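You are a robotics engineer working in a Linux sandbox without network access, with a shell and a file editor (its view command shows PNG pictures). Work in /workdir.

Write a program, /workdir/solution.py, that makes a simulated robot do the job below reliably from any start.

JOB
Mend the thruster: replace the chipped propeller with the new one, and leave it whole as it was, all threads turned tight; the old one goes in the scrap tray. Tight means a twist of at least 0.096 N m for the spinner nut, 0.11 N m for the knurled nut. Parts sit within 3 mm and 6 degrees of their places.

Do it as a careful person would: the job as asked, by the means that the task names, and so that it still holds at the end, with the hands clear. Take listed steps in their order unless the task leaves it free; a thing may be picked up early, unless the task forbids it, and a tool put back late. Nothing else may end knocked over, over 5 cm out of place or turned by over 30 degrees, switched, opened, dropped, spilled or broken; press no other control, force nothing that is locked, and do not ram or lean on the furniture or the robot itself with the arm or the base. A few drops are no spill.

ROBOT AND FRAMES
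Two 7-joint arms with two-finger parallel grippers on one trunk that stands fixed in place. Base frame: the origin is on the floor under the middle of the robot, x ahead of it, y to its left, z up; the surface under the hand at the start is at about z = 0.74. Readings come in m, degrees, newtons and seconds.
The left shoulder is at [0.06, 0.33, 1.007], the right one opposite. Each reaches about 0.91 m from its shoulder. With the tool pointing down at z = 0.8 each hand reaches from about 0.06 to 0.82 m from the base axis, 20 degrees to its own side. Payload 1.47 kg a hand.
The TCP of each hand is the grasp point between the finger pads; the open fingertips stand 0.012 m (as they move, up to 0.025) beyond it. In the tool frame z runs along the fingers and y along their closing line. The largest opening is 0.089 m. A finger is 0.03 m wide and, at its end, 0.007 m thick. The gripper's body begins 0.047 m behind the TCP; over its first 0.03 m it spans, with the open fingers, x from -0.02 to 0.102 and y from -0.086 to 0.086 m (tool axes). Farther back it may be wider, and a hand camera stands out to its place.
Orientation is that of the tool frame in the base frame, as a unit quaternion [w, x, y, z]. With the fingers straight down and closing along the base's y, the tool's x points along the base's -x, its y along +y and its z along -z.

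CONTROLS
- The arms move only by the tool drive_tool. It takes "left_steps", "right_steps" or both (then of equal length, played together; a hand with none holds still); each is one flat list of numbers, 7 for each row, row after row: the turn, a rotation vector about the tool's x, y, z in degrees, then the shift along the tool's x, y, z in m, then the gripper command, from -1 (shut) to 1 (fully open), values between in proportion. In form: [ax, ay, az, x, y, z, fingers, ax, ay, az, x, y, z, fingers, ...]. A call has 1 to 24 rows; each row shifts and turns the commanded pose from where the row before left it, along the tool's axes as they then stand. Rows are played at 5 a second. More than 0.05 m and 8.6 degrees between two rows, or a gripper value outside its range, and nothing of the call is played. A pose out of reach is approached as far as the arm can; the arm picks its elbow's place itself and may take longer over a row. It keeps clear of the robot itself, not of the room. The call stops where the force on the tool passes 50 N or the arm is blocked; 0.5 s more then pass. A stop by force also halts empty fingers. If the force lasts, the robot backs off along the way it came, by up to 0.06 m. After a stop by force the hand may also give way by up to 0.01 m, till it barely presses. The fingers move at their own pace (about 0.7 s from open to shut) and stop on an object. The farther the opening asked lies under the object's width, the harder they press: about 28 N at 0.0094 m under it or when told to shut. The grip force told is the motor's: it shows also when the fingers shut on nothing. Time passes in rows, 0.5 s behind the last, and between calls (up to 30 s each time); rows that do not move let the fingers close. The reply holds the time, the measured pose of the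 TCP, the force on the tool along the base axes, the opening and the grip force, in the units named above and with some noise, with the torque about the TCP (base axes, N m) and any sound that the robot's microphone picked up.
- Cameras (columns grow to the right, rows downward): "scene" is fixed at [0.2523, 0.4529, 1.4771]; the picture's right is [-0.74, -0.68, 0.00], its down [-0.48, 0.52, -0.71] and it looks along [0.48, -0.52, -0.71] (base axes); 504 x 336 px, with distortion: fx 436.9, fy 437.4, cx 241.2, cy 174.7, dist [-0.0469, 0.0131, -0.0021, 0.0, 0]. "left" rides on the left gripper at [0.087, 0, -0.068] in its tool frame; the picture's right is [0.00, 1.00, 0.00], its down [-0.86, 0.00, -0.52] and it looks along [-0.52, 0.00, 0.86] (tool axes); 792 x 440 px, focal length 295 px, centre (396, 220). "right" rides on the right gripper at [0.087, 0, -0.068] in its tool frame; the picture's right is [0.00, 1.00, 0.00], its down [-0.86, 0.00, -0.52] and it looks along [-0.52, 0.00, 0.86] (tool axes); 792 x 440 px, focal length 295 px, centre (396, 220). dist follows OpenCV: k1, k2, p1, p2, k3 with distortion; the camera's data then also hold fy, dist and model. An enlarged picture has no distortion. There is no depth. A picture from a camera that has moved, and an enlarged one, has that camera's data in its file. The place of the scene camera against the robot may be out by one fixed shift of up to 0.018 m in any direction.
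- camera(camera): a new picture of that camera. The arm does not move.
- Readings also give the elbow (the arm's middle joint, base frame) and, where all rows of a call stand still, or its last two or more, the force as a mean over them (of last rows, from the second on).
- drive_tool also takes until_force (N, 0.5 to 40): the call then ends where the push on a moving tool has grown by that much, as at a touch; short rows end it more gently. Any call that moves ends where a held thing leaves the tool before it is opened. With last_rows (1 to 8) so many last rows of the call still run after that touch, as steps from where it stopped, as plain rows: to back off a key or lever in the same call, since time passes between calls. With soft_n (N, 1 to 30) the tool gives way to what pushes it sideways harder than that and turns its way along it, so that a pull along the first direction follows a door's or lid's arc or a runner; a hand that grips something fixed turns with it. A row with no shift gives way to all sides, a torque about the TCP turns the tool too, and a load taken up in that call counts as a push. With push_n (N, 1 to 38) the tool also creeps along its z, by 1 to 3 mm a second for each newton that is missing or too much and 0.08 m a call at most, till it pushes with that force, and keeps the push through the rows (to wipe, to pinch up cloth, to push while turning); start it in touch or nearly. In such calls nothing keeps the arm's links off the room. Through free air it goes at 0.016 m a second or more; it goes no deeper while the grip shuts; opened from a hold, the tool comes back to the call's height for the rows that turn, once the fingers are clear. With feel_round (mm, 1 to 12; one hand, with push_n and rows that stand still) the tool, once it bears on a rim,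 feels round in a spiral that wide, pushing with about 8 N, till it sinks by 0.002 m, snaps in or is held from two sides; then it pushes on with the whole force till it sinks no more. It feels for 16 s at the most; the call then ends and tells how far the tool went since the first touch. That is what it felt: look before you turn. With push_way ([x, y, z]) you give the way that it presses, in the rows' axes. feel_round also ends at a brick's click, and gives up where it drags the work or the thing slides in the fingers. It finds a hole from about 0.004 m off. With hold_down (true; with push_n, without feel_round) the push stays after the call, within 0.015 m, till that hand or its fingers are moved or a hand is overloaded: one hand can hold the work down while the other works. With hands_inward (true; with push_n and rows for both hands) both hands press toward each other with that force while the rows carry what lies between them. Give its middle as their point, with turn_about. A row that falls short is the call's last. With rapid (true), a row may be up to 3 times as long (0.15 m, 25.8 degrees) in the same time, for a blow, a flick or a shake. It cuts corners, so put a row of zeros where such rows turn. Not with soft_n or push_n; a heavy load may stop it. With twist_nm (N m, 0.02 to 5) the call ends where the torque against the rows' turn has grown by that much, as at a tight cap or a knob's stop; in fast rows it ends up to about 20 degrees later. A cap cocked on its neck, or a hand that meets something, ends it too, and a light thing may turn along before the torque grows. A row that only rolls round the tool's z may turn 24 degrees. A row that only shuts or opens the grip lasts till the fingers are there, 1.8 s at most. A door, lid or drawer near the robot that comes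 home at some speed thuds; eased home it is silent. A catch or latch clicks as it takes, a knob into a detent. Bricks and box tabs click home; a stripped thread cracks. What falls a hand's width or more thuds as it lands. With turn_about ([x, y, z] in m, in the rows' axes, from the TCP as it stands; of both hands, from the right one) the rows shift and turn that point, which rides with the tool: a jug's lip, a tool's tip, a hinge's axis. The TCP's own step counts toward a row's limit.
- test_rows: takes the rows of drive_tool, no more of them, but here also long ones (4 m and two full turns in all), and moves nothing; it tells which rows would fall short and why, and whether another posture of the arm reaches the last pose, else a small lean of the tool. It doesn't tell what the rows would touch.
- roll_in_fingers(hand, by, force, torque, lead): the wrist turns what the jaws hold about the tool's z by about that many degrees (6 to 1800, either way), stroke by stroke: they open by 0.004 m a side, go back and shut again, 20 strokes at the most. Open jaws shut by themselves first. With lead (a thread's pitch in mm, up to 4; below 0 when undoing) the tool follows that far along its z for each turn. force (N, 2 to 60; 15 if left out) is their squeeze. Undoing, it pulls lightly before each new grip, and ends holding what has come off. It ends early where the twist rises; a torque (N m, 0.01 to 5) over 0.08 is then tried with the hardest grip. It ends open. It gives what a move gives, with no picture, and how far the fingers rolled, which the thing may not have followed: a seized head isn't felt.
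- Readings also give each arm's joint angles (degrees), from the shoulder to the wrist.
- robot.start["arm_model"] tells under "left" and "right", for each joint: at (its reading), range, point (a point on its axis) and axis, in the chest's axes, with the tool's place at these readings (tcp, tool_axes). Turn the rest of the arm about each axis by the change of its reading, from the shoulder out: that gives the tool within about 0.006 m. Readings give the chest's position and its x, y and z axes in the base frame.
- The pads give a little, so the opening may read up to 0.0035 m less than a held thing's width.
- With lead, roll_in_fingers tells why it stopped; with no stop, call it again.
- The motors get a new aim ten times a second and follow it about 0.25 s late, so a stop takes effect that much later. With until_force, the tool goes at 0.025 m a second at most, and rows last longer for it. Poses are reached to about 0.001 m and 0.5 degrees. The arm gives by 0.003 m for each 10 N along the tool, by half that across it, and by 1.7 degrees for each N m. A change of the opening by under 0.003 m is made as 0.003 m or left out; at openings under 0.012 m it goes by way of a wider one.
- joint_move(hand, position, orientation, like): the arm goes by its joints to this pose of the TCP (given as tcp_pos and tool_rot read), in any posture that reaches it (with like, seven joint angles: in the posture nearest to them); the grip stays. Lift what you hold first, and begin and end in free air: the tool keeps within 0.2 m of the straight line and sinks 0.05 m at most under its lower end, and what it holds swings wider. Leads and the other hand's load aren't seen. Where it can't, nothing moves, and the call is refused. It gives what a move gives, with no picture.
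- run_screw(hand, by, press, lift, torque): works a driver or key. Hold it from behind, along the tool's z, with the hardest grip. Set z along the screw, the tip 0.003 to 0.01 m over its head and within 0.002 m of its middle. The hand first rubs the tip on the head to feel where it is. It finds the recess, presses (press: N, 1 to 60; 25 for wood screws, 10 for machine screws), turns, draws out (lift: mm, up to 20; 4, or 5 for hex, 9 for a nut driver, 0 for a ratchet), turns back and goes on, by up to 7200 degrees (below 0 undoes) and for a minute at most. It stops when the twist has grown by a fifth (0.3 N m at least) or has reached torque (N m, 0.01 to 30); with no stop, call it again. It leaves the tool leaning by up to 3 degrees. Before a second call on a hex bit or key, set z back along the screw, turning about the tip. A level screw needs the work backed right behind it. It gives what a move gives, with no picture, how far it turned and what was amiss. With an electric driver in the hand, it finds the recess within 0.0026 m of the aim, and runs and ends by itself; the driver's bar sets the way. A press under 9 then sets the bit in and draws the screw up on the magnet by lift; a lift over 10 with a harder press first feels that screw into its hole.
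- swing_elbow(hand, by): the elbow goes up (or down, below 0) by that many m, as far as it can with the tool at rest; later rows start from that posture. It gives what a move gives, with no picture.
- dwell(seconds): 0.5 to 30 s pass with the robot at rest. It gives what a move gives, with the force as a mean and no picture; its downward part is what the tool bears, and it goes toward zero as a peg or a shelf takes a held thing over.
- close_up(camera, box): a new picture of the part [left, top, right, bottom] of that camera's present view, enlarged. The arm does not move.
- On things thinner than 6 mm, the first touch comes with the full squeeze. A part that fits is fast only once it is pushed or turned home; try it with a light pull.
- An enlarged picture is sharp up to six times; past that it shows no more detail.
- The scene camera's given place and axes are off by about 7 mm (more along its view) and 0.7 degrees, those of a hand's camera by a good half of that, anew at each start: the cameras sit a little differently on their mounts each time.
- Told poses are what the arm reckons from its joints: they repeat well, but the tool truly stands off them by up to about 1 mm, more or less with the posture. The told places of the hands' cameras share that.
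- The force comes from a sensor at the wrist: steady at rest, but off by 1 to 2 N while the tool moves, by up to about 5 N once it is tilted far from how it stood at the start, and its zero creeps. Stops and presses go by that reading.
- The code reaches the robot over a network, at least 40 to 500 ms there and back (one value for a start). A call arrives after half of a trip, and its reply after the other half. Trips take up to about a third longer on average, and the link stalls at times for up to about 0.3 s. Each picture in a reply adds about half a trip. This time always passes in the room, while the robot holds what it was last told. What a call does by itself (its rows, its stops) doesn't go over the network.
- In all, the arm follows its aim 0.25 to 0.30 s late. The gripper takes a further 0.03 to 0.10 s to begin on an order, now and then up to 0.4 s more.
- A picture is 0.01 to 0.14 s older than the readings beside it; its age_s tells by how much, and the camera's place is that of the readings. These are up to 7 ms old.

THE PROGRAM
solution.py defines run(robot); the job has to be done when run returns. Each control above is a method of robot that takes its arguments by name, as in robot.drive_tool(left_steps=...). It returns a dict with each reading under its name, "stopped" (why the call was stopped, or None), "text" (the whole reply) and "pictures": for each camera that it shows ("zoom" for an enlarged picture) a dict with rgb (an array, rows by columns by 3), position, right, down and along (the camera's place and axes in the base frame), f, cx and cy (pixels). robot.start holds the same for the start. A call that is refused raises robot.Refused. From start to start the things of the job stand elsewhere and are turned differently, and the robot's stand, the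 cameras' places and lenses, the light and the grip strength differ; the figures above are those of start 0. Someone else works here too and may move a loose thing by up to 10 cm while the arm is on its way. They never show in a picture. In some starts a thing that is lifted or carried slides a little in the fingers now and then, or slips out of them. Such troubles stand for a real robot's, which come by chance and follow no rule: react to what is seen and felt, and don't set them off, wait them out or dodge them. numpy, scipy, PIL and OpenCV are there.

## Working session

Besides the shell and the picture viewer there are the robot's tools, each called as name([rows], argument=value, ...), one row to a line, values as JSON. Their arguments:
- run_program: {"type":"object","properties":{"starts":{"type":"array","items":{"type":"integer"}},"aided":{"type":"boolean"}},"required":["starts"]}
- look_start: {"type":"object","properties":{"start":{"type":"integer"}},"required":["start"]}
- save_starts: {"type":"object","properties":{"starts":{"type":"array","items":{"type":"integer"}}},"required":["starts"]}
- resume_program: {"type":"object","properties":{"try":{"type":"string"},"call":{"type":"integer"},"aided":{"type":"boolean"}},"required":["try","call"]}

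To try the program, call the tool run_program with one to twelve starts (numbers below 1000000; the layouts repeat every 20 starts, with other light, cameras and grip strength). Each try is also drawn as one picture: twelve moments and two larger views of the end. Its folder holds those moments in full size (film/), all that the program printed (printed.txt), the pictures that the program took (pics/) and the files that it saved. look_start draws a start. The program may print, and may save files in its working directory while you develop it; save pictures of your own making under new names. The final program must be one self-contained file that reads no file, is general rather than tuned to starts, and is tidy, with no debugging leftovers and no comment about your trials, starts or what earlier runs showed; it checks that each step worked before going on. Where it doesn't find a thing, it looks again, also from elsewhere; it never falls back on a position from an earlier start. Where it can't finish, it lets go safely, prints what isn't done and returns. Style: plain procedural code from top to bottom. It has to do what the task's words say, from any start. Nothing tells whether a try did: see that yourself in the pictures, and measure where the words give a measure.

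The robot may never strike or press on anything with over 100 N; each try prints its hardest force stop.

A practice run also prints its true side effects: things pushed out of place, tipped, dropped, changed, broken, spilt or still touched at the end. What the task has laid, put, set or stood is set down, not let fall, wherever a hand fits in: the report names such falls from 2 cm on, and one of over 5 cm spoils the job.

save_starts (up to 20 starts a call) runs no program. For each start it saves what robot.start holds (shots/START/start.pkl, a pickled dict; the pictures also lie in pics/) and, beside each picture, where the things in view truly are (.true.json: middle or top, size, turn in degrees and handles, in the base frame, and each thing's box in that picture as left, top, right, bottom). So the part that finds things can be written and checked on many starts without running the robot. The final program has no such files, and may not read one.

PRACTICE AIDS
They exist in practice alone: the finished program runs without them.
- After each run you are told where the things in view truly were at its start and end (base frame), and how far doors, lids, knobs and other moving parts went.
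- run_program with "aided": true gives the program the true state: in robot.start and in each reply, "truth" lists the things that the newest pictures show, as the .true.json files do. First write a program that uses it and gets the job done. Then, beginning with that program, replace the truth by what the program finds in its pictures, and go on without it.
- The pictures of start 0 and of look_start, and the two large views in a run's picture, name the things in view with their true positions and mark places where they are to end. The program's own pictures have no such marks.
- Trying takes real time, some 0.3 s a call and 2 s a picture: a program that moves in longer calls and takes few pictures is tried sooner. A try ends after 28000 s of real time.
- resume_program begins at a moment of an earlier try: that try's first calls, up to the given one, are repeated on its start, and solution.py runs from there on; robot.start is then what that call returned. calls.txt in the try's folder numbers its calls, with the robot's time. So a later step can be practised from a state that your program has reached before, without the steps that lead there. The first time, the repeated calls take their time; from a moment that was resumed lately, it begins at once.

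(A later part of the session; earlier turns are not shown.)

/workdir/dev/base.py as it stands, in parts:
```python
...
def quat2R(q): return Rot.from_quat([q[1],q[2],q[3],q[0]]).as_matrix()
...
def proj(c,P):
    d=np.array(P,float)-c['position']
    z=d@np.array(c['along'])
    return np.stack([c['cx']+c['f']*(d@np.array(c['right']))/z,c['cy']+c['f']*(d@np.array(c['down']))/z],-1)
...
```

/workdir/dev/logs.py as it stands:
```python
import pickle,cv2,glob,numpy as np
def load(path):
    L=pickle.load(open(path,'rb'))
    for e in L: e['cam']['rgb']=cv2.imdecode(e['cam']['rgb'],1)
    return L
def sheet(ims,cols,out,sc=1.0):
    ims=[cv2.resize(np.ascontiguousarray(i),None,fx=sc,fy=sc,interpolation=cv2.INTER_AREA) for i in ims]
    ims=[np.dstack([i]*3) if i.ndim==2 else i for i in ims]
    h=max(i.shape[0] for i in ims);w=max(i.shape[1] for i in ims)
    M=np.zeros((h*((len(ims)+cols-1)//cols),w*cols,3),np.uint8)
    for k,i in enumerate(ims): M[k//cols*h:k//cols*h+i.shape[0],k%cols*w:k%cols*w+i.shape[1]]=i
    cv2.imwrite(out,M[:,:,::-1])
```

View /tmp/m.png

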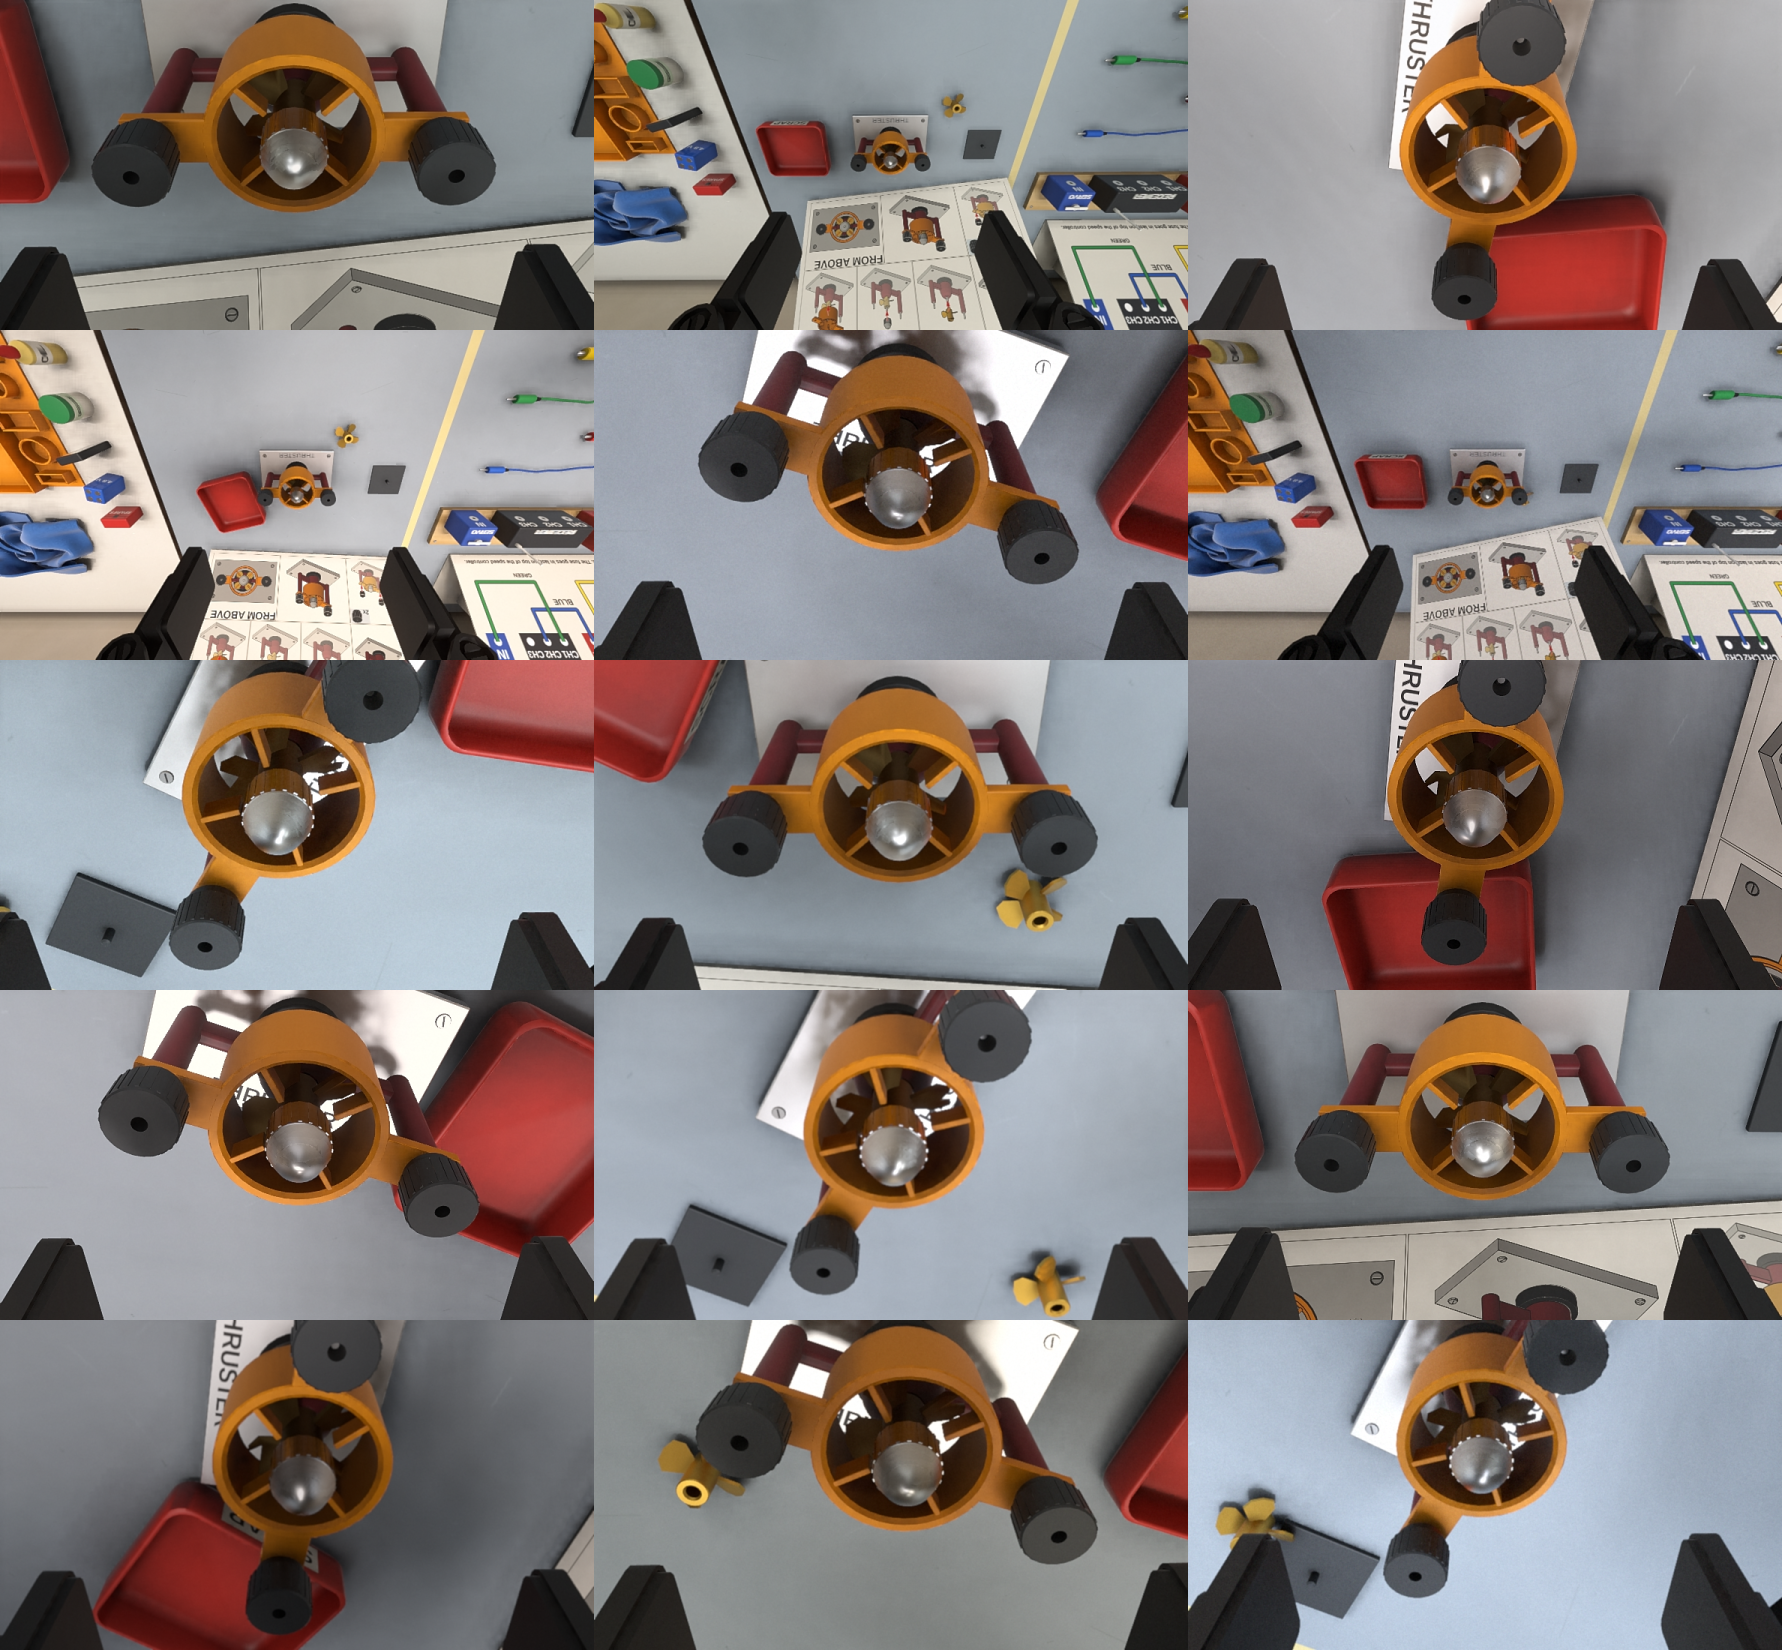

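```bash
cd /workdir; cat > /tmp/a.py <<'E'
import sys; sys.path.insert(0,'dev')
from logs import *
from base import *
for d in ['runs/007_start1','runs/007_start5']:
    L=load(d+'/log.pkl')
    for e in L[:15]:
        c=e['cam']
        print(e['hand'],e['tag'],e['R'].T@(c['position']-e['p'])*1000,e['R'].T@c['along'],c['age_s'])
for s in range(6):
    st=pickle.load(open(f'shots/{s}/start.pkl','rb'))
    for h in ('left','right'):
        c=st['pictures'][h];R=quat2R(st[h+'_tool_rot']);print(R.T@(c['position']-st[h+'_tcp_pos'])*1000,R.T@c['along'],end=' ')
    print()
E
python3 /tmp/a.py
```

```text
right over [ 85.7629   0.0717 -68.6717] [-0.5166  0.0019  0.8563] 0.048
right cal [ 85.6374   0.0337 -68.6289] [-0.5191  0.0031  0.8548] 0.032
right cal [ 85.6      0.0712 -68.3   ] [-0.5184  0.002   0.8551] 0.047
right cal [ 86.5724   0.4188 -68.5197] [-0.5146  0.0027  0.8574] 0.047
right cal [ 87.5221  -0.4564 -68.7622] [-0.5149 -0.0015  0.8573] 0.047
right cal [ 86.5824  -0.9524 -67.8794] [-0.5193 -0.0002  0.8546] 0.047
right cal [ 86.9659  -0.5562 -68.5285] [-0.5184 -0.0018  0.8552] 0.048
left prop [ 86.1354  -0.0646 -67.6281] [-0.5178  0.0012  0.8556] 0.039
left near [ 86.3354  -0.1646 -67.6279] [-0.5177  0.0011  0.8556] 0.04
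left held [ 85.8356  -0.3644 -67.7293] [-0.518   0.0017  0.8554] 0.042
left held [ 86.335   -0.165  -67.4279] [-0.5177  0.0014  0.8556] 0.043
left prop [ 86.0358  -0.2642 -67.8287] [-0.5184  0.0015  0.8552] 0.044
left near [ 86.4344  -0.1656 -67.1277] [-0.5176  0.0018  0.8556] 0.03
left held [ 86.1354  -0.3646 -67.6287] [-0.5177  0.0018  0.8555] 0.042
left held [ 86.3354  -0.1    -67.6275] [-0.5176  0.003   0.8556] 0.02
right over [ 86.2   0.7 -68.5] [-0.518  -0.0005  0.8553] 0.029
right cal [ 86.1   0.4 -68.4] [-0.5182 -0.0008  0.8553] 0.024
right cal [ 86.4   0.7 -68.5] [-0.5181 -0.0008  0.8552] 0.033
right cal [ 87.1765   0.069  -68.5334] [-0.5168  0.0011  0.8561] 0.048
right cal [ 86.9614  -0.7452 -68.4935] [-0.5168  0.0005  0.8561] 0.035
right cal [ 86.1421  -0.6927 -68.4159] [-0.5162  0.0012  0.8565] 0.049
right cal [ 86.245   -0.6545 -68.5499] [-0.5181  0.      0.8553] 0.023
left prop [ 86.6345  -0.1269 -66.9269] [-0.5192 -0.0029  0.8547] 0.016
left near [ 86.4      0.0376 -67.6   ] [-0.5175 -0.0011  0.8557] 0.046
left held [ 86.5002  -0.062  -67.4998] [-0.518  -0.0016  0.8554] 0.04
left held [ 86.2639   0.4023 -67.6745] [-0.5162  0.0005  0.8565] 0.047
left prop [ 86.0998   0.1364 -67.9002] [-0.5177 -0.0009  0.8555] 0.026
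left near [ 86.5996   0.2376 -67.8004] [-0.5179 -0.0007  0.8554] 0.019
left held [ 86.1     -0.4712 -67.7987] [-0.5175  0.0019  0.8556] 0.045
left held [ 86.599   0.537 -68.101] [-0.5177 -0.0005  0.8555] 0.031
[ 86.8644  -0.6    -67.8739] [-0.5172 -0.0007  0.8558] [ 86.1988  -0.6724 -68.4   ] [-0.5178 -0.0011  0.8555] 
[ 86.4     -0.3644 -67.8009] [-0.5181  0.0019  0.8554] [ 86.0002  -0.028  -68.5   ] [-0.5181  0.0017  0.8553] 
[ 86.4008  -0.3272 -67.4   ] [-0.5163 -0.0021  0.8564] [ 86.0273  -0.3644 -68.5439] [-0.516  -0.0016  0.8566] 
[ 86.2003   0.0074 -67.5003] [-0.5166 -0.0018  0.8563] [ 85.9628   0.3    -68.6721] [-0.5157 -0.0008  0.8567] 
[ 86.3   0.2 -67.6] [-0.5173  0.0008  0.8558] [ 85.7628   0.3351 -68.3723] [-0.5174 -0.0001  0.8558] 
[ 85.9002   0.0282 -67.6   ] [-0.5166 -0.0004  0.8562] [ 86.3   0.8 -68.4] [-0.5179 -0.0008  0.8555] 
```

```bash
cd /workdir; cat > dev/cal0.py <<'E'
import sys; sys.path.insert(0,'dev')
from logs import *
from base import *
from scipy.optimize import least_squares
from scipy.ndimage import map_coordinates
MR=np.array([[0,1,0],[-0.8555,0,-0.5178],[-0.5178,0,0.8555]]).T; MP=np.array([0.0865,0,-0.068])
def camof(e,x,src):
    c=e['cam']
    if src=='cam': R=np.array([c['right'],c['down'],c['along']]).T; p=c['position']
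    else: R=e['R']@MR; p=e['p']+e['R']@MP
    R2=R@Rot.from_rotvec(x[3:6]).as_matrix()
    return dict(position=p+R@x[:3],right=R2[:,0],down=R2[:,1],along=R2[:,2],f=c['f'],cx=c['cx'],cy=c['cy'])
def hole(e,P):
    c=e['cam']; g=np.log(c['rgb'].astype(np.float32).mean(2)+8)
    s=0.0002; n=120; a=np.arange(-n,n+1)*s
    X,Y=np.meshgrid(P[0]+a,P[1]+a); uv=proj(c,np.dstack([X,Y,0*X+P[2]])).astype(np.float32)
    W=cv2.remap(g,uv[...,0],uv[...,1],cv2.INTER_LINEAR,borderMode=cv2.BORDER_REPLICATE)
    k=np.hypot(*np.mgrid[-35:36,-35:36])*s
    f=lambda m,I: cv2.filter2D(I,-1,(m/m.sum()).astype(np.float32))
    an=(k>0.003)&(k<0.007); m=f(an,W); sd=np.sqrt(np.maximum(f(an,W*W)-m*m,0))
    sc=m-f((k<0.002)&(k>0.001),W)-4*sd; sc[:40]=sc[-40:]=-9; sc[:,:40]=sc[:,-40:]=-9
    i,j=np.unravel_index(sc.argmax(),sc.shape); best=sc.max()
    th=np.arange(48)*np.pi/24; rr=np.arange(6,17,0.25); cen=np.array([j,i],float)
    W=cv2.GaussianBlur(W,(0,0),0.8)
    for it in range(2):
        pr=map_coordinates(W,[cen[1]+np.outer(np.sin(th),rr),cen[0]+np.outer(np.cos(th),rr)],order=1)
        d=np.gradient(pr,axis=1); d=np.maximum(d,0)**3; r=(d*rr).sum(1)/(d.sum(1)+1e-12)
        A=np.c_[np.cos(th),np.sin(th),np.ones(48)]
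        sol=least_squares(lambda x:A@x-r,[0,0,10.],loss='cauchy',f_scale=0.4).x; cen+=sol[:2]
    Q=np.array([P[0]+(cen[0]-n)*s,P[1]+(cen[1]-n)*s,P[2]])
    return proj(c,Q),best,sol[2]*s
if __name__=='__main__':
  CAL={}
  for d in sorted(glob.glob('runs/007_*')):
    L=load(d+'/log.pkl'); cal=[e for e in L if e['tag']=='cal']
    C=np.array([t for t in L[0]['truth'] if t['name']=='propeller nozzle'][0]['centre'])
    obs=[]
    for e in cal:
        for s in(-1,1):
            uv,b,r=hole(e,np.array([C[0],C[1]+s*0.046,0.846]))
            if b>0.1: obs.append((e,s,uv,b,r))
    print(d,len(obs),np.round([o[3] for o in obs],1),np.round(np.median([o[4] for o in obs])*1000,2))
    for src in('cam','tcp'):
        def res(x):
            out=[]
            for e,s,uv,b,r in obs:
                P=np.array([x[6]-s*0.046*np.sin(x[8]),x[7]+s*0.046*np.cos(x[8]),0.846]); c=camof(e,x,src)
                out+=list((proj(c,P)-uv)*((P-c['position'])@c['along'])/c['f']*1000)
            return np.r_[out,x[:3]/0.004*0.2,x[3:6]/0.007*0.2]
        x=least_squares(res,np.r_[np.zeros(6),C[:2],0],x_scale=0.001).x
        print('   ',src,'rms mm %.3f'%np.sqrt(np.mean(res(x)[:-6]**2)),np.round(MR@x[:3]*1000,1),np.round(np.degrees(x[3:6]),2),'err',np.round((x[6:8]-C[:2])*1000,2),round(np.degrees(x[8]),2))
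E
python3 dev/cal0.py
```

```text
runs/007_start1 12 [0.8 0.8 1.  1.1 1.4 0.5 1.6 1.3 1.  1.7 0.6 1.5] 2.32
    cam rms mm 0.157 [-2.   1.7  4.1] [-0.11  0.04  0.01] err [0.9 0.8] 0.32
    tcp rms mm 0.253 [-1.9  1.1  3.8] [-0.16  0.22  0.18] err [-0.1   0.19] 0.17
runs/007_start10 12 [0.7 0.8 1.  1.  1.4 0.5 1.4 1.  0.6 1.8 0.5 1.7] 2.28
    cam rms mm 0.144 [ 4.2 -0.5  1. ] [0.27 0.22 0.2 ] err [0.89 0.93] -0.45
    tcp rms mm 0.196 [ 4.2 -0.6  0.4] [0.36 0.28 0.26] err [0.26 0.2 ] -0.63
runs/007_start11 12 [0.8 0.9 1.  1.  1.2 0.7 1.4 1.1 0.9 1.6 0.6 1.6] 2.3
    cam rms mm 0.112 [-0.1 -1.5  2.9] [ 0.45 -0.21 -0.1 ] err [-0.79  0.62] 0.16
    tcp rms mm 0.139 [ 0.5 -0.6  3. ] [ 0.33 -0.49 -0.3 ] err [0.06 0.19] 0.32
runs/007_start13 12 [0.8 0.9 0.9 0.9 1.3 0.7 1.4 1.3 0.8 1.6 0.5 1.5] 2.42
    cam rms mm 0.126 [-5.3  5.8 10.9] [-0.13  0.17  0.  ] err [-0.6   0.31] -0.18
    tcp rms mm 0.170 [-4.9  5.3 10.5] [-0.16  0.25  0.04] err [-0.05  0.09] -0.23
runs/007_start16 12 [0.8 1.1 1.  1.  1.4 0.8 1.6 1.2 1.  1.6 0.5 1.5] 2.25
    cam rms mm 0.109 [ 1.9 -1.4  2.2] [ 0.19 -0.32 -0.17] err [-0.12  0.61] 0.33
    tcp rms mm 0.195 [ 1.7 -1.3  1.2] [ 0.5  -0.38 -0.24] err [-0.15  0.03] 0.33
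runs/007_start2 12 [0.8 1.  1.  1.  1.3 0.7 1.5 1.1 0.8 1.7 0.5 1.6] 2.29
    cam rms mm 0.233 [ 0.9  3.9 -2.3] [ 0.04 -0.08 -0.22] err [ 0.4  -0.58] 0.35
    tcp rms mm 0.355 [ 1.   3.6 -2.9] [ 0.16 -0.07 -0.1 ] err [ 0.27 -0.4 ] 0.21
runs/007_start3 12 [0.9 0.9 1.  0.9 1.3 0.7 1.4 1.1 1.  1.7 0.6 1.6] 2.33
    cam rms mm 0.101 [-0.1 -1.3  3.5] [-0.36  0.12  0.12] err [0.36 0.69] 0.18
    tcp rms mm 0.154 [-0.5 -1.4  2.5] [0.06 0.13 0.08] err [-0.21  0.59] 0.23
runs/007_start5 12 [0.8 0.9 1.1 0.9 1.3 0.6 1.6 1.  1.  1.5 0.5 1.3] 2.21
    cam rms mm 0.077 [-0.1 -0.6  2. ] [0.34 0.09 0.07] err [0.2  0.88] -0.0
    tcp rms mm 0.102 [ 0.3 -0.6  1.9] [0.18 0.05 0.03] err [-0.07  0.34] 0.05
runs/007_start6 12 [0.8 0.9 0.8 0.9 1.2 0.6 1.5 1.3 0.9 1.7 0.6 1.5] 2.19
    cam rms mm 0.134 [ 3.9  0.3 -4.8] [-0.1   0.24  0.12] err [ 0.89 -0.07] -0.33
    tcp rms mm 0.095 [ 3.9  0.7 -5.4] [-0.07  0.18  0.11] err [ 0.15 -0.01] -0.47
runs/007_start7 12 [0.8 1.  0.8 0.9 1.  0.7 1.2 1.2 0.6 1.6 0.5 1.6] 2.2
    cam rms mm 0.172 [-0.  -1.4  2.5] [0.3  0.14 0.05] err [ 0.02 -0.41] 0.07
    tcp rms mm 0.302 [ 1.2 -1.5  3.5] [-0.09  0.17  0.2 ] err [0.29 0.28] 0.02
runs/007_start8 12 [0.9 0.9 1.1 1.1 1.4 0.6 1.6 1.1 1.2 1.6 0.3 1.5] 2.32
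    cam rms mm 0.142 [-6.3 -3.8  8.2] [-0.01  0.19  0.16] err [ 0.58 -0.15] -0.06
    tcp rms mm 0.145 [-6.4 -4.1  7.5] [0.15 0.27 0.2 ] err [ 0.51 -0.77] -0.06
runs/007_start9 12 [0.7 0.8 0.9 0.9 1.3 0.5 1.3 0.9 0.4 1.5 0.2 1.5] 2.02
    cam rms mm 0.363 [ 1.   0.3 -8.7] [-0.16  0.41  0.42] err [-0.95  0.29] -0.48
    tcp rms mm 0.135 [ 0.6  0.7 -9. ] [0.01 0.22 0.15] err [-0.37 -0.07] -0.26
```

```bash
cd /workdir
mkdir -p src; cat > src/a_head.py <<'E'
"""Replace the thruster's chipped propeller and build the thruster up again.

Lengths are in metres, angles in degrees, places in the base frame. A part's own
frame has its origin in the middle of its underside and z along its axis.
"""
from types import SimpleNamespace

import cv2
import numpy as np
from scipy.ndimage import map_coordinates
from scipy.optimize import least_squares
from scipy.spatial.transform import Rotation

# The robot.
SIDE = {"left": 1, "right": -1}
SHOULDER = {"left": np.array([0.06, 0.33]), "right": np.array([0.06, -0.33])}
REACH = (0.24, 0.70)            # from the shoulder, with the tool upright
WRIST_RANGE = 140               # how far the last joint is used, either way
FULL_OPENING = 0.089
CAMERA_PLACE = np.array([0.0865, 0.0, -0.068])
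CAMERA_AXES = np.array([[0, 1, 0], [-0.8555, 0, -0.5178], [-0.5178, 0, 0.8555]]).T
FOCAL, PICTURE = 295.4, np.array([792, 440])
UP = np.array([0.0, 0.0, 1.0])

# The thruster; heights are over the table.
STUD_SPACING = 0.046            # from the shaft
NUT_TOP = 0.106

S = SimpleNamespace()           # what is known so far; run() fills it
E
cat > src/b_motion.py <<'E'


# ---------------------------------------------------------------- moving

def turn(axis, degrees):
    return Rotation.from_euler(axis, degrees, degrees=True).as_matrix()


def tool_axes(yaw, lean=0.0):
    """Fingers down, turned by yaw; a lean over 0 lifts the camera's side."""
    return turn("z", yaw) @ turn("y", lean) @ np.diag([-1.0, 1.0, -1.0])


def tip_length(opening):
    """How far the fingertips stand beyond the TCP."""
    return np.interp(opening, [0.02, 0.03, 0.045, 0.06, 0.075, 0.089],
                     [0.0247, 0.0245, 0.0229, 0.0205, 0.0167, 0.0117])


def at(xy, height):
    """The point that lies that high over the table."""
    return np.array([xy[0], xy[1], S.table + height])


def command(name, **args):
    S.reading = getattr(S.robot, name)(**args)
    return S.reading


def tool_pose(hand):
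    w, x, y, z = S.reading[hand + "_tool_rot"]
    return np.array(S.reading[hand + "_tcp_pos"]), Rotation.from_quat([x, y, z, w]).as_matrix()


def opening_of(hand):
    return S.reading[hand + "_gripper_width"]


def middle_yaw(hand, xy):
    """The yaw at which the last joint is in the middle of its range."""
    way = np.asarray(xy)[:2] - SHOULDER[hand]
    return np.degrees(np.arctan2(way[1], way[0])) + 180 * SIDE[hand]


def easy_yaw(hand, xy, wish=0.0):
    middle = middle_yaw(hand, xy)
    return np.clip(wish, middle - WRIST_RANGE, middle + WRIST_RANGE)


def nearest_turn(angle, near, period=360):
    return near + (angle - near + period / 2) % period - period / 2


def reaches(hand, xy):
    return REACH[0] < np.linalg.norm(np.asarray(xy)[:2] - SHOULDER[hand]) < REACH[1]


def adopt_reading(hand):
    """Take the measured pose as the one that the next rows start from."""
    place, axes = tool_pose(hand)
    rough = middle_yaw(hand, place) + SIDE[hand] * S.reading[hand + "_joint angles"][6]
    yaw = nearest_turn(np.degrees(np.arctan2(-axes[0, 1], axes[1, 1])), rough)
    lean = np.degrees(np.arctan2(axes[2, 0], -axes[2, 2]))
    S.aim[hand] = SimpleNamespace(place=place, axes=axes, yaw=yaw, lean=lean)


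def move(hand, place=None, yaw=None, lean=0.0, opening=None, speed=0.2, spin=110, **guard):
    """Go along a straight line. Returns why the move was stopped, or None."""
    aim = S.aim[hand]
    place = aim.place if place is None else np.asarray(place, float)
    yaw = aim.yaw if yaw is None else yaw
    if opening is not None:
        S.fingers[hand] = float(np.clip(2 * opening / FULL_OPENING - 1, -1, 1))
    start = tool_axes(aim.yaw, aim.lean)
    askew = Rotation.from_matrix(aim.axes.T @ start).magnitude() > 1e-6
    only_roll = np.linalg.norm((place - aim.place)[:2]) < 1e-6 and abs(lean) + abs(aim.lean) < 1e-6
    turn_step = min(spin / 5, 23 if only_roll else 7)
    count = int(np.ceil(max(1, np.linalg.norm(place - aim.place) / (speed / 5),
                            np.hypot(yaw - aim.yaw, lean - aim.lean) / turn_step)))
    rows, p, axes = [], aim.place, aim.axes
    for share in np.arange(0 if askew else 1, count + 1) / count:
        next_p = aim.place + share * (place - aim.place)
        next_axes = tool_axes(aim.yaw + share * (yaw - aim.yaw), aim.lean + share * (lean - aim.lean))
        rows.append([*Rotation.from_matrix(axes.T @ next_axes).as_rotvec(degrees=True),
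                     *axes.T @ (next_p - p), S.fingers[hand]])
        p, axes = next_p, next_axes
    for first in range(0, len(rows), 24):
        steps = [round(float(v), 7) for row in rows[first:first + 24] for v in row]
        reply = command("drive_tool", **{hand + "_steps": steps}, **guard)
        why = reply["stopped"] or ("out of reach" if "out of reach" in reply["text"] else None)
        if why:
            adopt_reading(hand)
            return why
    S.aim[hand] = SimpleNamespace(place=place, axes=axes, yaw=yaw, lean=lean)
    return None


def set_fingers(hand, opening):
    S.fingers[hand] = float(np.clip(2 * opening / FULL_OPENING - 1, -1, 1))
    command("drive_tool", **{hand + "_steps": [0, 0, 0, 0, 0, 0, S.fingers[hand]]})


def settle(hand):
    """Let the arm come to rest, so that the next move makes up for any error."""
    command("dwell", seconds=0.5)
    place, axes = tool_pose(hand)
    aim = S.aim[hand]
    if np.linalg.norm(place - aim.place) > 0.0004:
        aim.place = place
    if Rotation.from_matrix(aim.axes.T @ axes).magnitude() > np.radians(0.35):
        aim.axes = axes


def raise_elbow(hand):
    """Keep one posture of the arm, so that its small errors stay the same."""
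    joints = S.reading[hand + "_joint angles"]
    if abs(joints[4]) > 8:
        command("swing_elbow", hand=hand, by=0.2)
        adopt_reading(hand)


def rise(hand, height, speed=0.2):
    """Go straight up until the TCP is at least that high over the table."""
    aim = S.aim[hand]
    if aim.place[2] < S.table + height - 0.001:
        return move(hand, at(aim.place, height), lean=aim.lean, speed=speed)
    return None


def stand_aside(hand):
    spot = at([0.33, 0.40 * SIDE[hand]], 0.33)
    if np.linalg.norm(S.aim[hand].place - spot) > 0.01:
        rise(hand, 0.25)
        move(hand, spot, easy_yaw(hand, spot))


def go_over(hand, xy, height, yaw=None, opening=None):
    """Bring the empty hand over a place, by a way that clears everything."""
    stand_aside("left" if hand == "right" else "right")
    yaw = easy_yaw(hand, xy, S.aim[hand].yaw) if yaw is None else yaw
    rise(hand, min(height, 0.15))
    if abs(yaw - S.aim[hand].yaw) > 60:
        rise(hand, 0.15)
        move(hand, yaw=easy_yaw(hand, S.aim[hand].place, yaw))
    move(hand, at(xy, max(height, 0.15)), yaw, opening=opening)
    raise_elbow(hand)
    if height < 0.15:
        move(hand, at(xy, height), yaw)
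E
cat > src/c_camera.py <<'E'


# ---------------------------------------------------------------- pictures

def camera_pose(tool, mount):
    """Place and axes (right, down, along) of a hand's camera; mount is its error."""
    place, axes = tool
    return (place + axes @ (CAMERA_PLACE + mount[:3]),
            axes @ CAMERA_AXES @ Rotation.from_rotvec(mount[3:]).as_matrix())


def project(view, points):
    q = (np.asarray(points) - view.eye) @ view.axes
    return view.centre + view.f * q[..., :2] / np.maximum(q[..., 2:], 1e-3)


def take_picture(hand, point=None, radius=0.03):
    """The hand camera's whole view, or a close-up of a ball round a point."""
    settle(hand)
    tool = tool_pose(hand)
    eye, axes = camera_pose(tool, S.mount[hand])
    if point is None:
        picture = S.robot.camera(camera=hand)["pictures"][hand]
    else:
        q = (point - eye) @ axes
        half = np.clip(FOCAL * radius / q[2], 40, 220) * np.array([1.8, 1.0])
        middle = np.clip(PICTURE / 2 + FOCAL * q[:2] / q[2], half, PICTURE - half)
        box = [int(round(v)) for v in (*(middle - half), *(middle + half))]
        picture = S.robot.close_up(camera=hand, box=box)["pictures"]["zoom"]
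    return SimpleNamespace(rgb=np.asarray(picture["rgb"], np.float32), f=picture["f"],
                           centre=np.array([picture["cx"], picture["cy"]]), eye=eye, axes=axes,
                           tool=tool, opening=opening_of(hand))


def behind_fingers(view, points, margin=0.001):
    """Which points the hand's own fingers hide from its camera."""
    place, axes = view.tool
    eye = (view.eye - place) @ axes
    ray = (points - place) @ axes - eye
    ray[np.abs(ray) < 1e-9] = 1e-9
    gap, tip = view.opening / 2 - margin, tip_length(view.opening) + margin
    hidden = np.zeros(ray.shape[:-1], bool)
    for side in (-1, 1):
        for outer, end in ((0.011, tip), (0.018, tip - 0.010), (0.06, tip - 0.036)):
            a = (np.array([-0.0155 - margin, side * gap, -0.06]) - eye) / ray
            b = (np.array([0.0155 + margin, side * (gap + outer + margin), end]) - eye) / ray
            enter, leave = np.minimum(a, b).max(-1), np.maximum(a, b).min(-1)
            hidden |= (enter < leave) & (enter < 1) & (leave > 0)
    return hidden


def in_sight(view, points, margin=0.001):
    pixels = project(view, points)
    inside = ((pixels > 2) & (pixels < np.array(view.rgb.shape[1::-1]) - 3)).all(-1)
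    return inside & ~behind_fingers(view, points, margin)


def level_grid(xy, half, step, height):
    """A square of points on a level plane; rows run along x, columns along y."""
    run = np.arange(-round(half / step), round(half / step) + 1) * step
    x, y = np.meshgrid(xy[0] + run, xy[1] + run, indexing="ij")
    return np.dstack([x, y, np.full_like(x, S.table + height)])


def sample(view, grid):
    """The picture's colours at a grid of points."""
    pixels = project(view, grid).astype(np.float32)
    return cv2.remap(view.rgb, pixels[..., 0], pixels[..., 1], cv2.INTER_LINEAR,
                     borderMode=cv2.BORDER_REPLICATE)


def ring_mean(image, inner, outer):
    """The mean over a ring round each pixel; the radii are in pixels."""
    size = int(outer) + 1
    distance = np.hypot(*np.mgrid[-size:size + 1, -size:size + 1])
    kernel = ((distance >= inner) & (distance <= outer)).astype(np.float32)
    return cv2.filter2D(np.asarray(image, np.float32), -1, kernel / kernel.sum())


def peaks(score, apart, count, least):
    """Indices of the highest local maxima."""
    score, found = score.copy(), []
    while len(found) < count and score.max() > least:
        i, j = np.unravel_index(score.argmax(), score.shape)
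        found.append((i, j))
        cv2.circle(score, (int(j), int(i)), int(apart), float(least), -1)
    return found


def colour_masks(rgb):
    """Where the colours of the things of the job are."""
    r, g, b = np.moveaxis(np.asarray(rgb, np.float32) + 4, -1, 0)
    return SimpleNamespace(
        orange=(g < 0.72 * r) & (g > 0.42 * r) & (b < 0.6 * g) & (r > 60),
        yellow=(g >= 0.68 * r) & (g < 1.02 * r) & (b < 0.62 * g),
        red=(g < 0.42 * r) & (b < 0.45 * r) & (r > 70),
        plain=np.minimum(np.minimum(r, g), b) > 0.62 * np.maximum(np.maximum(r, g), b))
E
cat > src/d_thruster.py <<'E'


# ---------------------------------------------------------------- the thruster and the table

def thruster_candidates(view):
    """Places and yaws where an orange ring has a dark nut on either side."""
    step = 0.002
    rim = level_grid(view.tool[0][:2] + [0.08, 0], 0.36, step, 0.087)
    tops = rim + [0, 0, NUT_TOP - 0.087 - 0.004]
    orange = colour_masks(sample(view, rim)).orange & in_sight(view, rim)
    ring = ring_mean(orange, 0.0245 / step, 0.028 / step) - ring_mean(orange, 0.045 / step, 0.055 / step)
    rgb = sample(view, tops)
    dark = colour_masks(rgb).plain & (rgb.mean(-1) < 0.62 * np.median(view.rgb)) & in_sight(view, tops)
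    nut = ring_mean(dark, 0, 0.009 / step)
    found = []
    for i, j in peaks(ring, 0.03 / step, 8, 0.3):
        yaws = np.arange(-90, 90, 3)
        di, dj = np.array([-np.sin(np.radians(yaws)), np.cos(np.radians(yaws))]) * STUD_SPACING / step
        both = np.minimum(map_coordinates(nut, [i + di, j + dj], order=1),
                          map_coordinates(nut, [i - di, j - dj], order=1))
        yaw = np.degrees(np.angle((both ** 4 * np.exp(2j * np.radians(yaws))).sum())) / 2
        if both.max() > 0.4:
            found.append((ring[i, j] * both.max(), rim[i, j, :2], yaw))
    return [(xy, yaw) for _, xy, yaw in sorted(found, key=lambda item: -item[0])]


def nut_hole(view, guess, within):
    """The pixel at the middle of the hole in a knurled nut's top, or None."""
    step = 0.0002
    grid = level_grid(guess, within + 0.008, step, NUT_TOP)
    shade = cv2.GaussianBlur(np.log(sample(view, grid).mean(-1) + 8), (0, 0), 0.8)
    face = ring_mean(shade, 0.003 / step, 0.007 / step)
    spread = np.sqrt(np.maximum(ring_mean(shade ** 2, 0.003 / step, 0.007 / step) - face ** 2, 0))
    score = face - ring_mean(shade, 0.001 / step, 0.002 / step) - 4 * spread
    score[np.linalg.norm(grid[..., :2] - guess[:2], axis=-1) > within] = 0
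    score[ring_mean(in_sight(view, grid), 0, 0.005 / step) < 0.99] = 0
    found = peaks(score, 1, 1, 0.15)
    if not found:
        return None
    middle = np.array(found[0], float)
    angles, radii = np.linspace(0, 2 * np.pi, 48, endpoint=False), np.arange(6, 17, 0.25)
    ways = np.array([np.cos(angles), np.sin(angles)])
    for _ in range(2):
        spokes = map_coordinates(shade, middle[:, None, None] + ways[..., None] * radii, order=1)
        weight = np.maximum(np.gradient(spokes, axis=1), 0) ** 3 + 1e-12
        edge = (weight * radii).sum(1) / weight.sum(1)
        middle += least_squares(lambda c: c[:2] @ ways + c[2] - edge, [0, 0, 11],
                                loss="cauchy", f_scale=0.4).x[:2]
    return project(view, grid[0, 0] + [*middle * step, 0])


def stud_places(xy, yaw):
    across = turn("z", yaw)[:2, 1] * STUD_SPACING
    return np.array([xy - across, xy + across])


def fit_mount(sightings, xy, yaw):
    """The camera's mount error and the thruster's place that explain the sightings."""
    def misses(x):
        out = []
        for view, stud, pixel in sightings:
            view.eye, view.axes = camera_pose(view.tool, x[:6])
            hole = at(stud_places(x[6:8], np.degrees(x[8]))[stud], NUT_TOP)
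            out.extend((project(view, hole) - pixel) / view.f * ((hole - view.eye) @ view.axes[:, 2]))
        return np.array([*np.array(out) / 0.0002, *x[:3] / 0.005, *x[3:6] / 0.006])

    x = np.array([0, 0, 0, 0, 0, 0, *xy, np.radians(yaw)])
    x = least_squares(misses, x, x_scale=0.001).x
    x = least_squares(misses, x, x_scale=0.001, loss="soft_l1", f_scale=2).x
    return x[:6], x[6:8], np.degrees(x[8]), np.percentile(np.abs(misses(x)[:-6]), 80) * 0.0002


def calibrate(hand, xy, yaw):
    """Look at the nuts from all round: that tells how the camera sits on the hand
    and where the thruster stands as this arm reckons it."""
    sightings, miss = [], 1.0
    S.mount[hand] = np.zeros(6)
    for wrist, across, height in ((-135, 0, 0.24), (-135, -1, 0.16), (-135, 1, 0.16), (-45, 0, 0.17),
                                  (40, 0.6, 0.16), (40, -0.6, 0.16), (130, 0, 0.17), (130, 0, 0.24)):
        spot = xy + turn("z", yaw)[:2, 1] * STUD_SPACING * across
        if not reaches(hand, spot):
            spot = xy
        go_over(hand, spot, height, middle_yaw(hand, xy) + SIDE[hand] * wrist, FULL_OPENING)
        view = take_picture(hand, at(xy, NUT_TOP), 0.058)
        for stud, guess in enumerate(stud_places(xy, yaw)):
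            pixel = nut_hole(view, guess, 0.025 if len(sightings) < 8 else 0.012)
            if pixel is not None:
                sightings.append((view, stud, pixel))
        if len(sightings) < 2:
            return False
        S.mount[hand], xy, yaw, miss = fit_mount(sightings, xy, yaw)
    if len(sightings) < 10 or miss > 0.0007:
        return False
    S.shaft[hand], S.studs[hand], S.yaw[hand] = xy, stud_places(xy, yaw), yaw
    return True
E
cat > dev/tail_common.py <<'E'


# ================================================================ dev only
import pickle, time
np.set_printoptions(suppress=True, precision=4, linewidth=200)
LOG = []
DEV = SimpleNamespace(truth=[], tag='', log=open('log.txt', 'w'), t=0)
def dlog(*a): print(*a, file=DEV.log, flush=True)
class Proxy:
    def __init__(self, robot): self.r = robot; self.start = robot.start; self.Refused = robot.Refused
    def __getattr__(self, name):
        def f(**k):
            r = getattr(self.r, name)(**k)
            if name in ('camera', 'close_up'): DEV.truth = r.get('truth') or []
            elif name != 'dwell':
                h = k.get('hand') or ('left' if 'left_steps' in k else 'right')
                w, x, y, z = r[h + '_tool_rot']; A = Rotation.from_quat([x, y, z, w]).as_matrix()
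                extra = ' | '.join(l for l in r['text'].split('\n') if not l.startswith(('left_', 'right_', 'chest', 'time_s', 'right joints', 'left joints')))
                dlog('   %6.1f %s %s n%d' % (r['time_s'], name[:5], h[0], len(k.get(h + '_steps', [])) // 7), np.round(np.array(r[h + '_tcp_pos']) * 1000, 1), 'yaw %.1f lean %.1f roll %.1f' % (np.degrees(np.arctan2(-A[0, 1], A[1, 1])), np.degrees(np.arctan2(A[2, 0], -A[2, 2])), np.degrees(A[2, 1])),
                     'F', r[h + '_ft_force'], 'Mz', r[h + '_moment'][2], 'w', r[h + '_gripper_width'], r[h + '_gripper_force'], 'q', np.round(r[h + '_joint angles']).astype(int), extra[:150])
            if 'time_s' in r: DEV.t = r['time_s']
            return r
        return f
_take = take_picture
def take_picture(hand, point=None, radius=0.03):
    import sys
    v = _take(hand, point, radius)
    d = {k: x for k, x in vars(v).items()}
    d.update(rgb=cv2.imencode('.png', v.rgb.astype(np.uint8))[1], truth=DEV.truth, hand=hand, tag=DEV.tag, caller=sys._getframe(1).f_code.co_name, t=DEV.t, point=point, table=S.table, mount=S.mount[hand], shaft=dict(S.shaft), n=len(LOG))
    LOG.append(d)
    with open('views.pkl', 'ab') as f: pickle.dump(d, f)
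    dlog('   pic', d['n'], d['caller'])
    return v
def truth(word): return [t for t in DEV.truth if word in t['name'] and 'centre' in t]
E
cat > dev/tail_data.py <<'E'
def run(robot):
    T={t['name']:t for t in robot.start['truth']}
    S.robot=Proxy(robot); S.reading=robot.start; S.table=0.74; S.aim={}; S.fingers={'left':1.,'right':1.}
    S.mount={h:np.zeros(6) for h in SIDE}; S.shaft={}; S.studs={}; S.yaw={}
    for h in SIDE: adopt_reading(h)
    h='right'
    go_over(h,[0.44,-0.03],0.34); v=take_picture(h); c=thruster_candidates(v); print(c)
    C=np.array(T['propeller nozzle']['centre'])
    for h in ('left','right'):
        print(calibrate(h,*c[0]),S.mount[h]*1000,(S.shaft[h]-C[:2])*1000,S.yaw[h],DEV.t)
    C=S.shaft[h]
    go_over(h,C+[-0.11,0],0.35,easy_yaw(h,C+[-0.11,0])); DEV.tag='over'; take_picture(h)
    def photos(xy,hh,rad):
        for yaw,lean,back,z in[(-20,0,0,0.09),(-110,0,0,0.09),(-200,0,0,0.09),(-20,0,-0.05,0.11),(-20,-28,0.035,0.055)]:
            go_over(h,xy,0.15,yaw,0.089)
            move(h,at(xy-turn('z',yaw)[:2,0]*back,z+hh),yaw,lean); take_picture(h,at(xy,hh),rad); rise(h,0.15); move(h)
    def unscrew(xy,z,pitch,w):
        m=middle_yaw(h,xy); go_over(h,xy,0.15,m-135,w+0.012); settle(h); move(h,at(xy,z),speed=0.1)
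        for k in range(9):
            set_fingers(h,0); z+=pitch*0.75; move(h,at(xy,z),m+135)
            if k==8: break
            set_fingers(h,w+0.012); move(h,yaw=m-135)
        move(h,at(xy,z+0.02),speed=0.025,until_force=6)
    def park(xy,kind,hh,rad,w,z):
        DEV.tag='held '+kind
        rise(h,0.17); take_picture(h,S.aim[h].place-[0,0,0.02],rad)
        move(h,at(xy,0.17),easy_yaw(h,xy,S.aim[h].yaw),speed=0.1);move(h,at(xy,z+0.01),speed=0.1); take_picture(h,S.aim[h].place-[0,0,0.02],rad)
        move(h,at(xy,z-0.01),speed=0.015,until_force=3); take_picture(h,S.aim[h].place-[0,0,0.02],rad)
        DEV.tag='open '+kind
        set_fingers(h,w+0.016); take_picture(h,S.aim[h].place-[0,0,0.02],rad)
        DEV.tag='table '+kind
        if hh: photos(xy,hh,rad)
    unscrew(S.studs[h][0],0.1155,0.0008,0.022); park(C+[-0.14,-0.02],'knurled',0.01,0.02,0.022,0.031)
    unscrew(S.studs[h][1],0.1155,0.0008,0.022); park(C+[0.09,-0.06],'knurled',0,0.02,0.022,0.031)
    go_over(h,C,0.15,S.yaw[h]-90,0.08); move(h,at(C,0.09),speed=0.1); set_fingers(h,0); rise(h,0.17,0.05)
    park(C+[-0.14,0.12],'nozzle',0.02,0.06,0.06,0.041)
    unscrew(C,0.108,0.001,0.019); park(C+[-0.14,-0.13],'spinner',0.012,0.02,0.019,0.027)
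    DEV.tag='thruster'; photos(C,0.08,0.05)
    go_over(h,C+[-0.11,0],0.35,easy_yaw(h,C+[-0.11,0])); DEV.tag='over'; take_picture(h)
    h='left'; DEV.tag='table new'; N=np.array(T['new propeller']['centre'][:2]); 
    for yaw,lean,back,z in[(20,0,0,0.09),(110,0,0,0.09),(-5,0,-0.02,0.07),(60,0,0,0.06),(20,-28,0.035,0.055)]:
        go_over(h,N,0.15,yaw,0.089); move(h,at(N-turn('z',yaw)[:2,0]*back,z+0.013),yaw,lean); take_picture(h,at(N,0.013),0.025); rise(h,0.15); move(h)
    h='right'; go_over(h,C+[-0.14,-0.13],0.15,-30,0.035); move(h,at(C+[-0.14,-0.13],0.027),speed=0.1); set_fingers(h,0); rise(h,0.15); move(h,at(C,0.15),middle_yaw(h,C)+135); settle(h)
    move(h,at(C,0.10),speed=0.02,until_force=3); z=S.aim[h].place[2]-S.table; m=middle_yaw(h,C)
    for k in range(10):
        set_fingers(h,0); z-=0.00075
        if move(h,at(C,z),m-135,twist_nm=0.1): break
        set_fingers(h,0.031); move(h,yaw=m+135)
    set_fingers(h,0.031); move(h,yaw=m+60); set_fingers(h,0); out=[]
    for i in range(30):
        move(h,yaw=S.aim[h].yaw-3); out.append(S.reading[h+'_moment'][2])
    print(k,out)
    set_fingers(h,0.031); rise(h,0.15); take_picture(h,at(C,0.09),0.03); print(truth('spinner'))
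E
cat > build.sh <<'E'
#!/bin/sh
# build.sh [dev tail]: src/*.py -> solution.py
cd /workdir; cat src/*.py > solution.py
[ -n "$1" ] && cat dev/tail_common.py "$@" >> solution.py
python3 -m py_compile solution.py
E
chmod +x build.sh; ./build.sh dev/tail_data.py
cat > /tmp/a.py <<'E'
import sys; sys.path.insert(0,'dev')
import glob,pickle
exec(''.join(open(f).read() for f in sorted(glob.glob('src/*.py'))))
S.table=0.74
for s in range(20):
    st=pickle.load(open(f'shots/{s}/start.pkl','rb')); S.reading=st
    o=[]
    for h in SIDE:
        c=st['pictures'][h]; tool=tool_pose(h); eye,axes=camera_pose(tool,np.zeros(6))
        v=SimpleNamespace(rgb=c['rgb'].astype(np.float32),f=c['f'],centre=np.array([c['cx'],c['cy']]),eye=eye,axes=axes,tool=tool,opening=0.089)
        o.append([(np.round(a,3).tolist(),round(b)) for a,b in thruster_candidates(v)])
    print(s,o)
E
python3 /tmp/a.py
```

```text
0 [[([0.527, 0.032], 1)], [([0.536, 0.033], 1)]]
1 [[([0.532, -0.122], 0)], [([0.528, -0.123], 1)]]
2 [[([0.482, -0.066], 0)], [([0.485, -0.075], 0)]]
3 [[([0.479, -0.021], 0)], [([0.48, -0.022], 1)]]
4 [[([0.483, 0.084], 0)], [([0.479, 0.075], 1)]]
5 [[([0.537, 0.033], -1)], [([0.533, 0.03], 1)]]
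6 [[([0.486, 0.078], 0)], [([0.483, 0.072], 0)]]
7 [[([0.533, 0.023], -1)], [([0.533, 0.028], 0)]]
8 [[([0.53, 0.032], -1)], [([0.53, 0.037], 4)]]
9 [[([0.484, -0.018], 0)], [([0.475, -0.032], 0)]]
10 [[], []]
11 [[([0.474, 0.089], -3)], [([0.487, 0.089], 2)]]
12 [[([0.528, 0.038], 0), ([0.714, 0.042], 70)], [([0.526, 0.025], 0)]]
13 [[([0.484, 0.026], -1)], [([0.481, 0.024], 1)]]
14 [[([0.535, -0.064], 1)], [([0.535, -0.081], 0)]]
15 [[([0.534, -0.123], 0), ([0.504, -0.125], 34)], [([0.533, -0.122], 1)]]
16 [[([0.537, -0.068], -1)], [([0.536, -0.066], 1)]]
17 [[([0.484, -0.12], -1), ([0.452, -0.116], 27)], [([0.472, -0.126], 0)]]
18 [[([0.48, -0.064], 1)], [([0.479, -0.076], 2)]]
19 [[], [([0.583, -0.028], 0)]]
```

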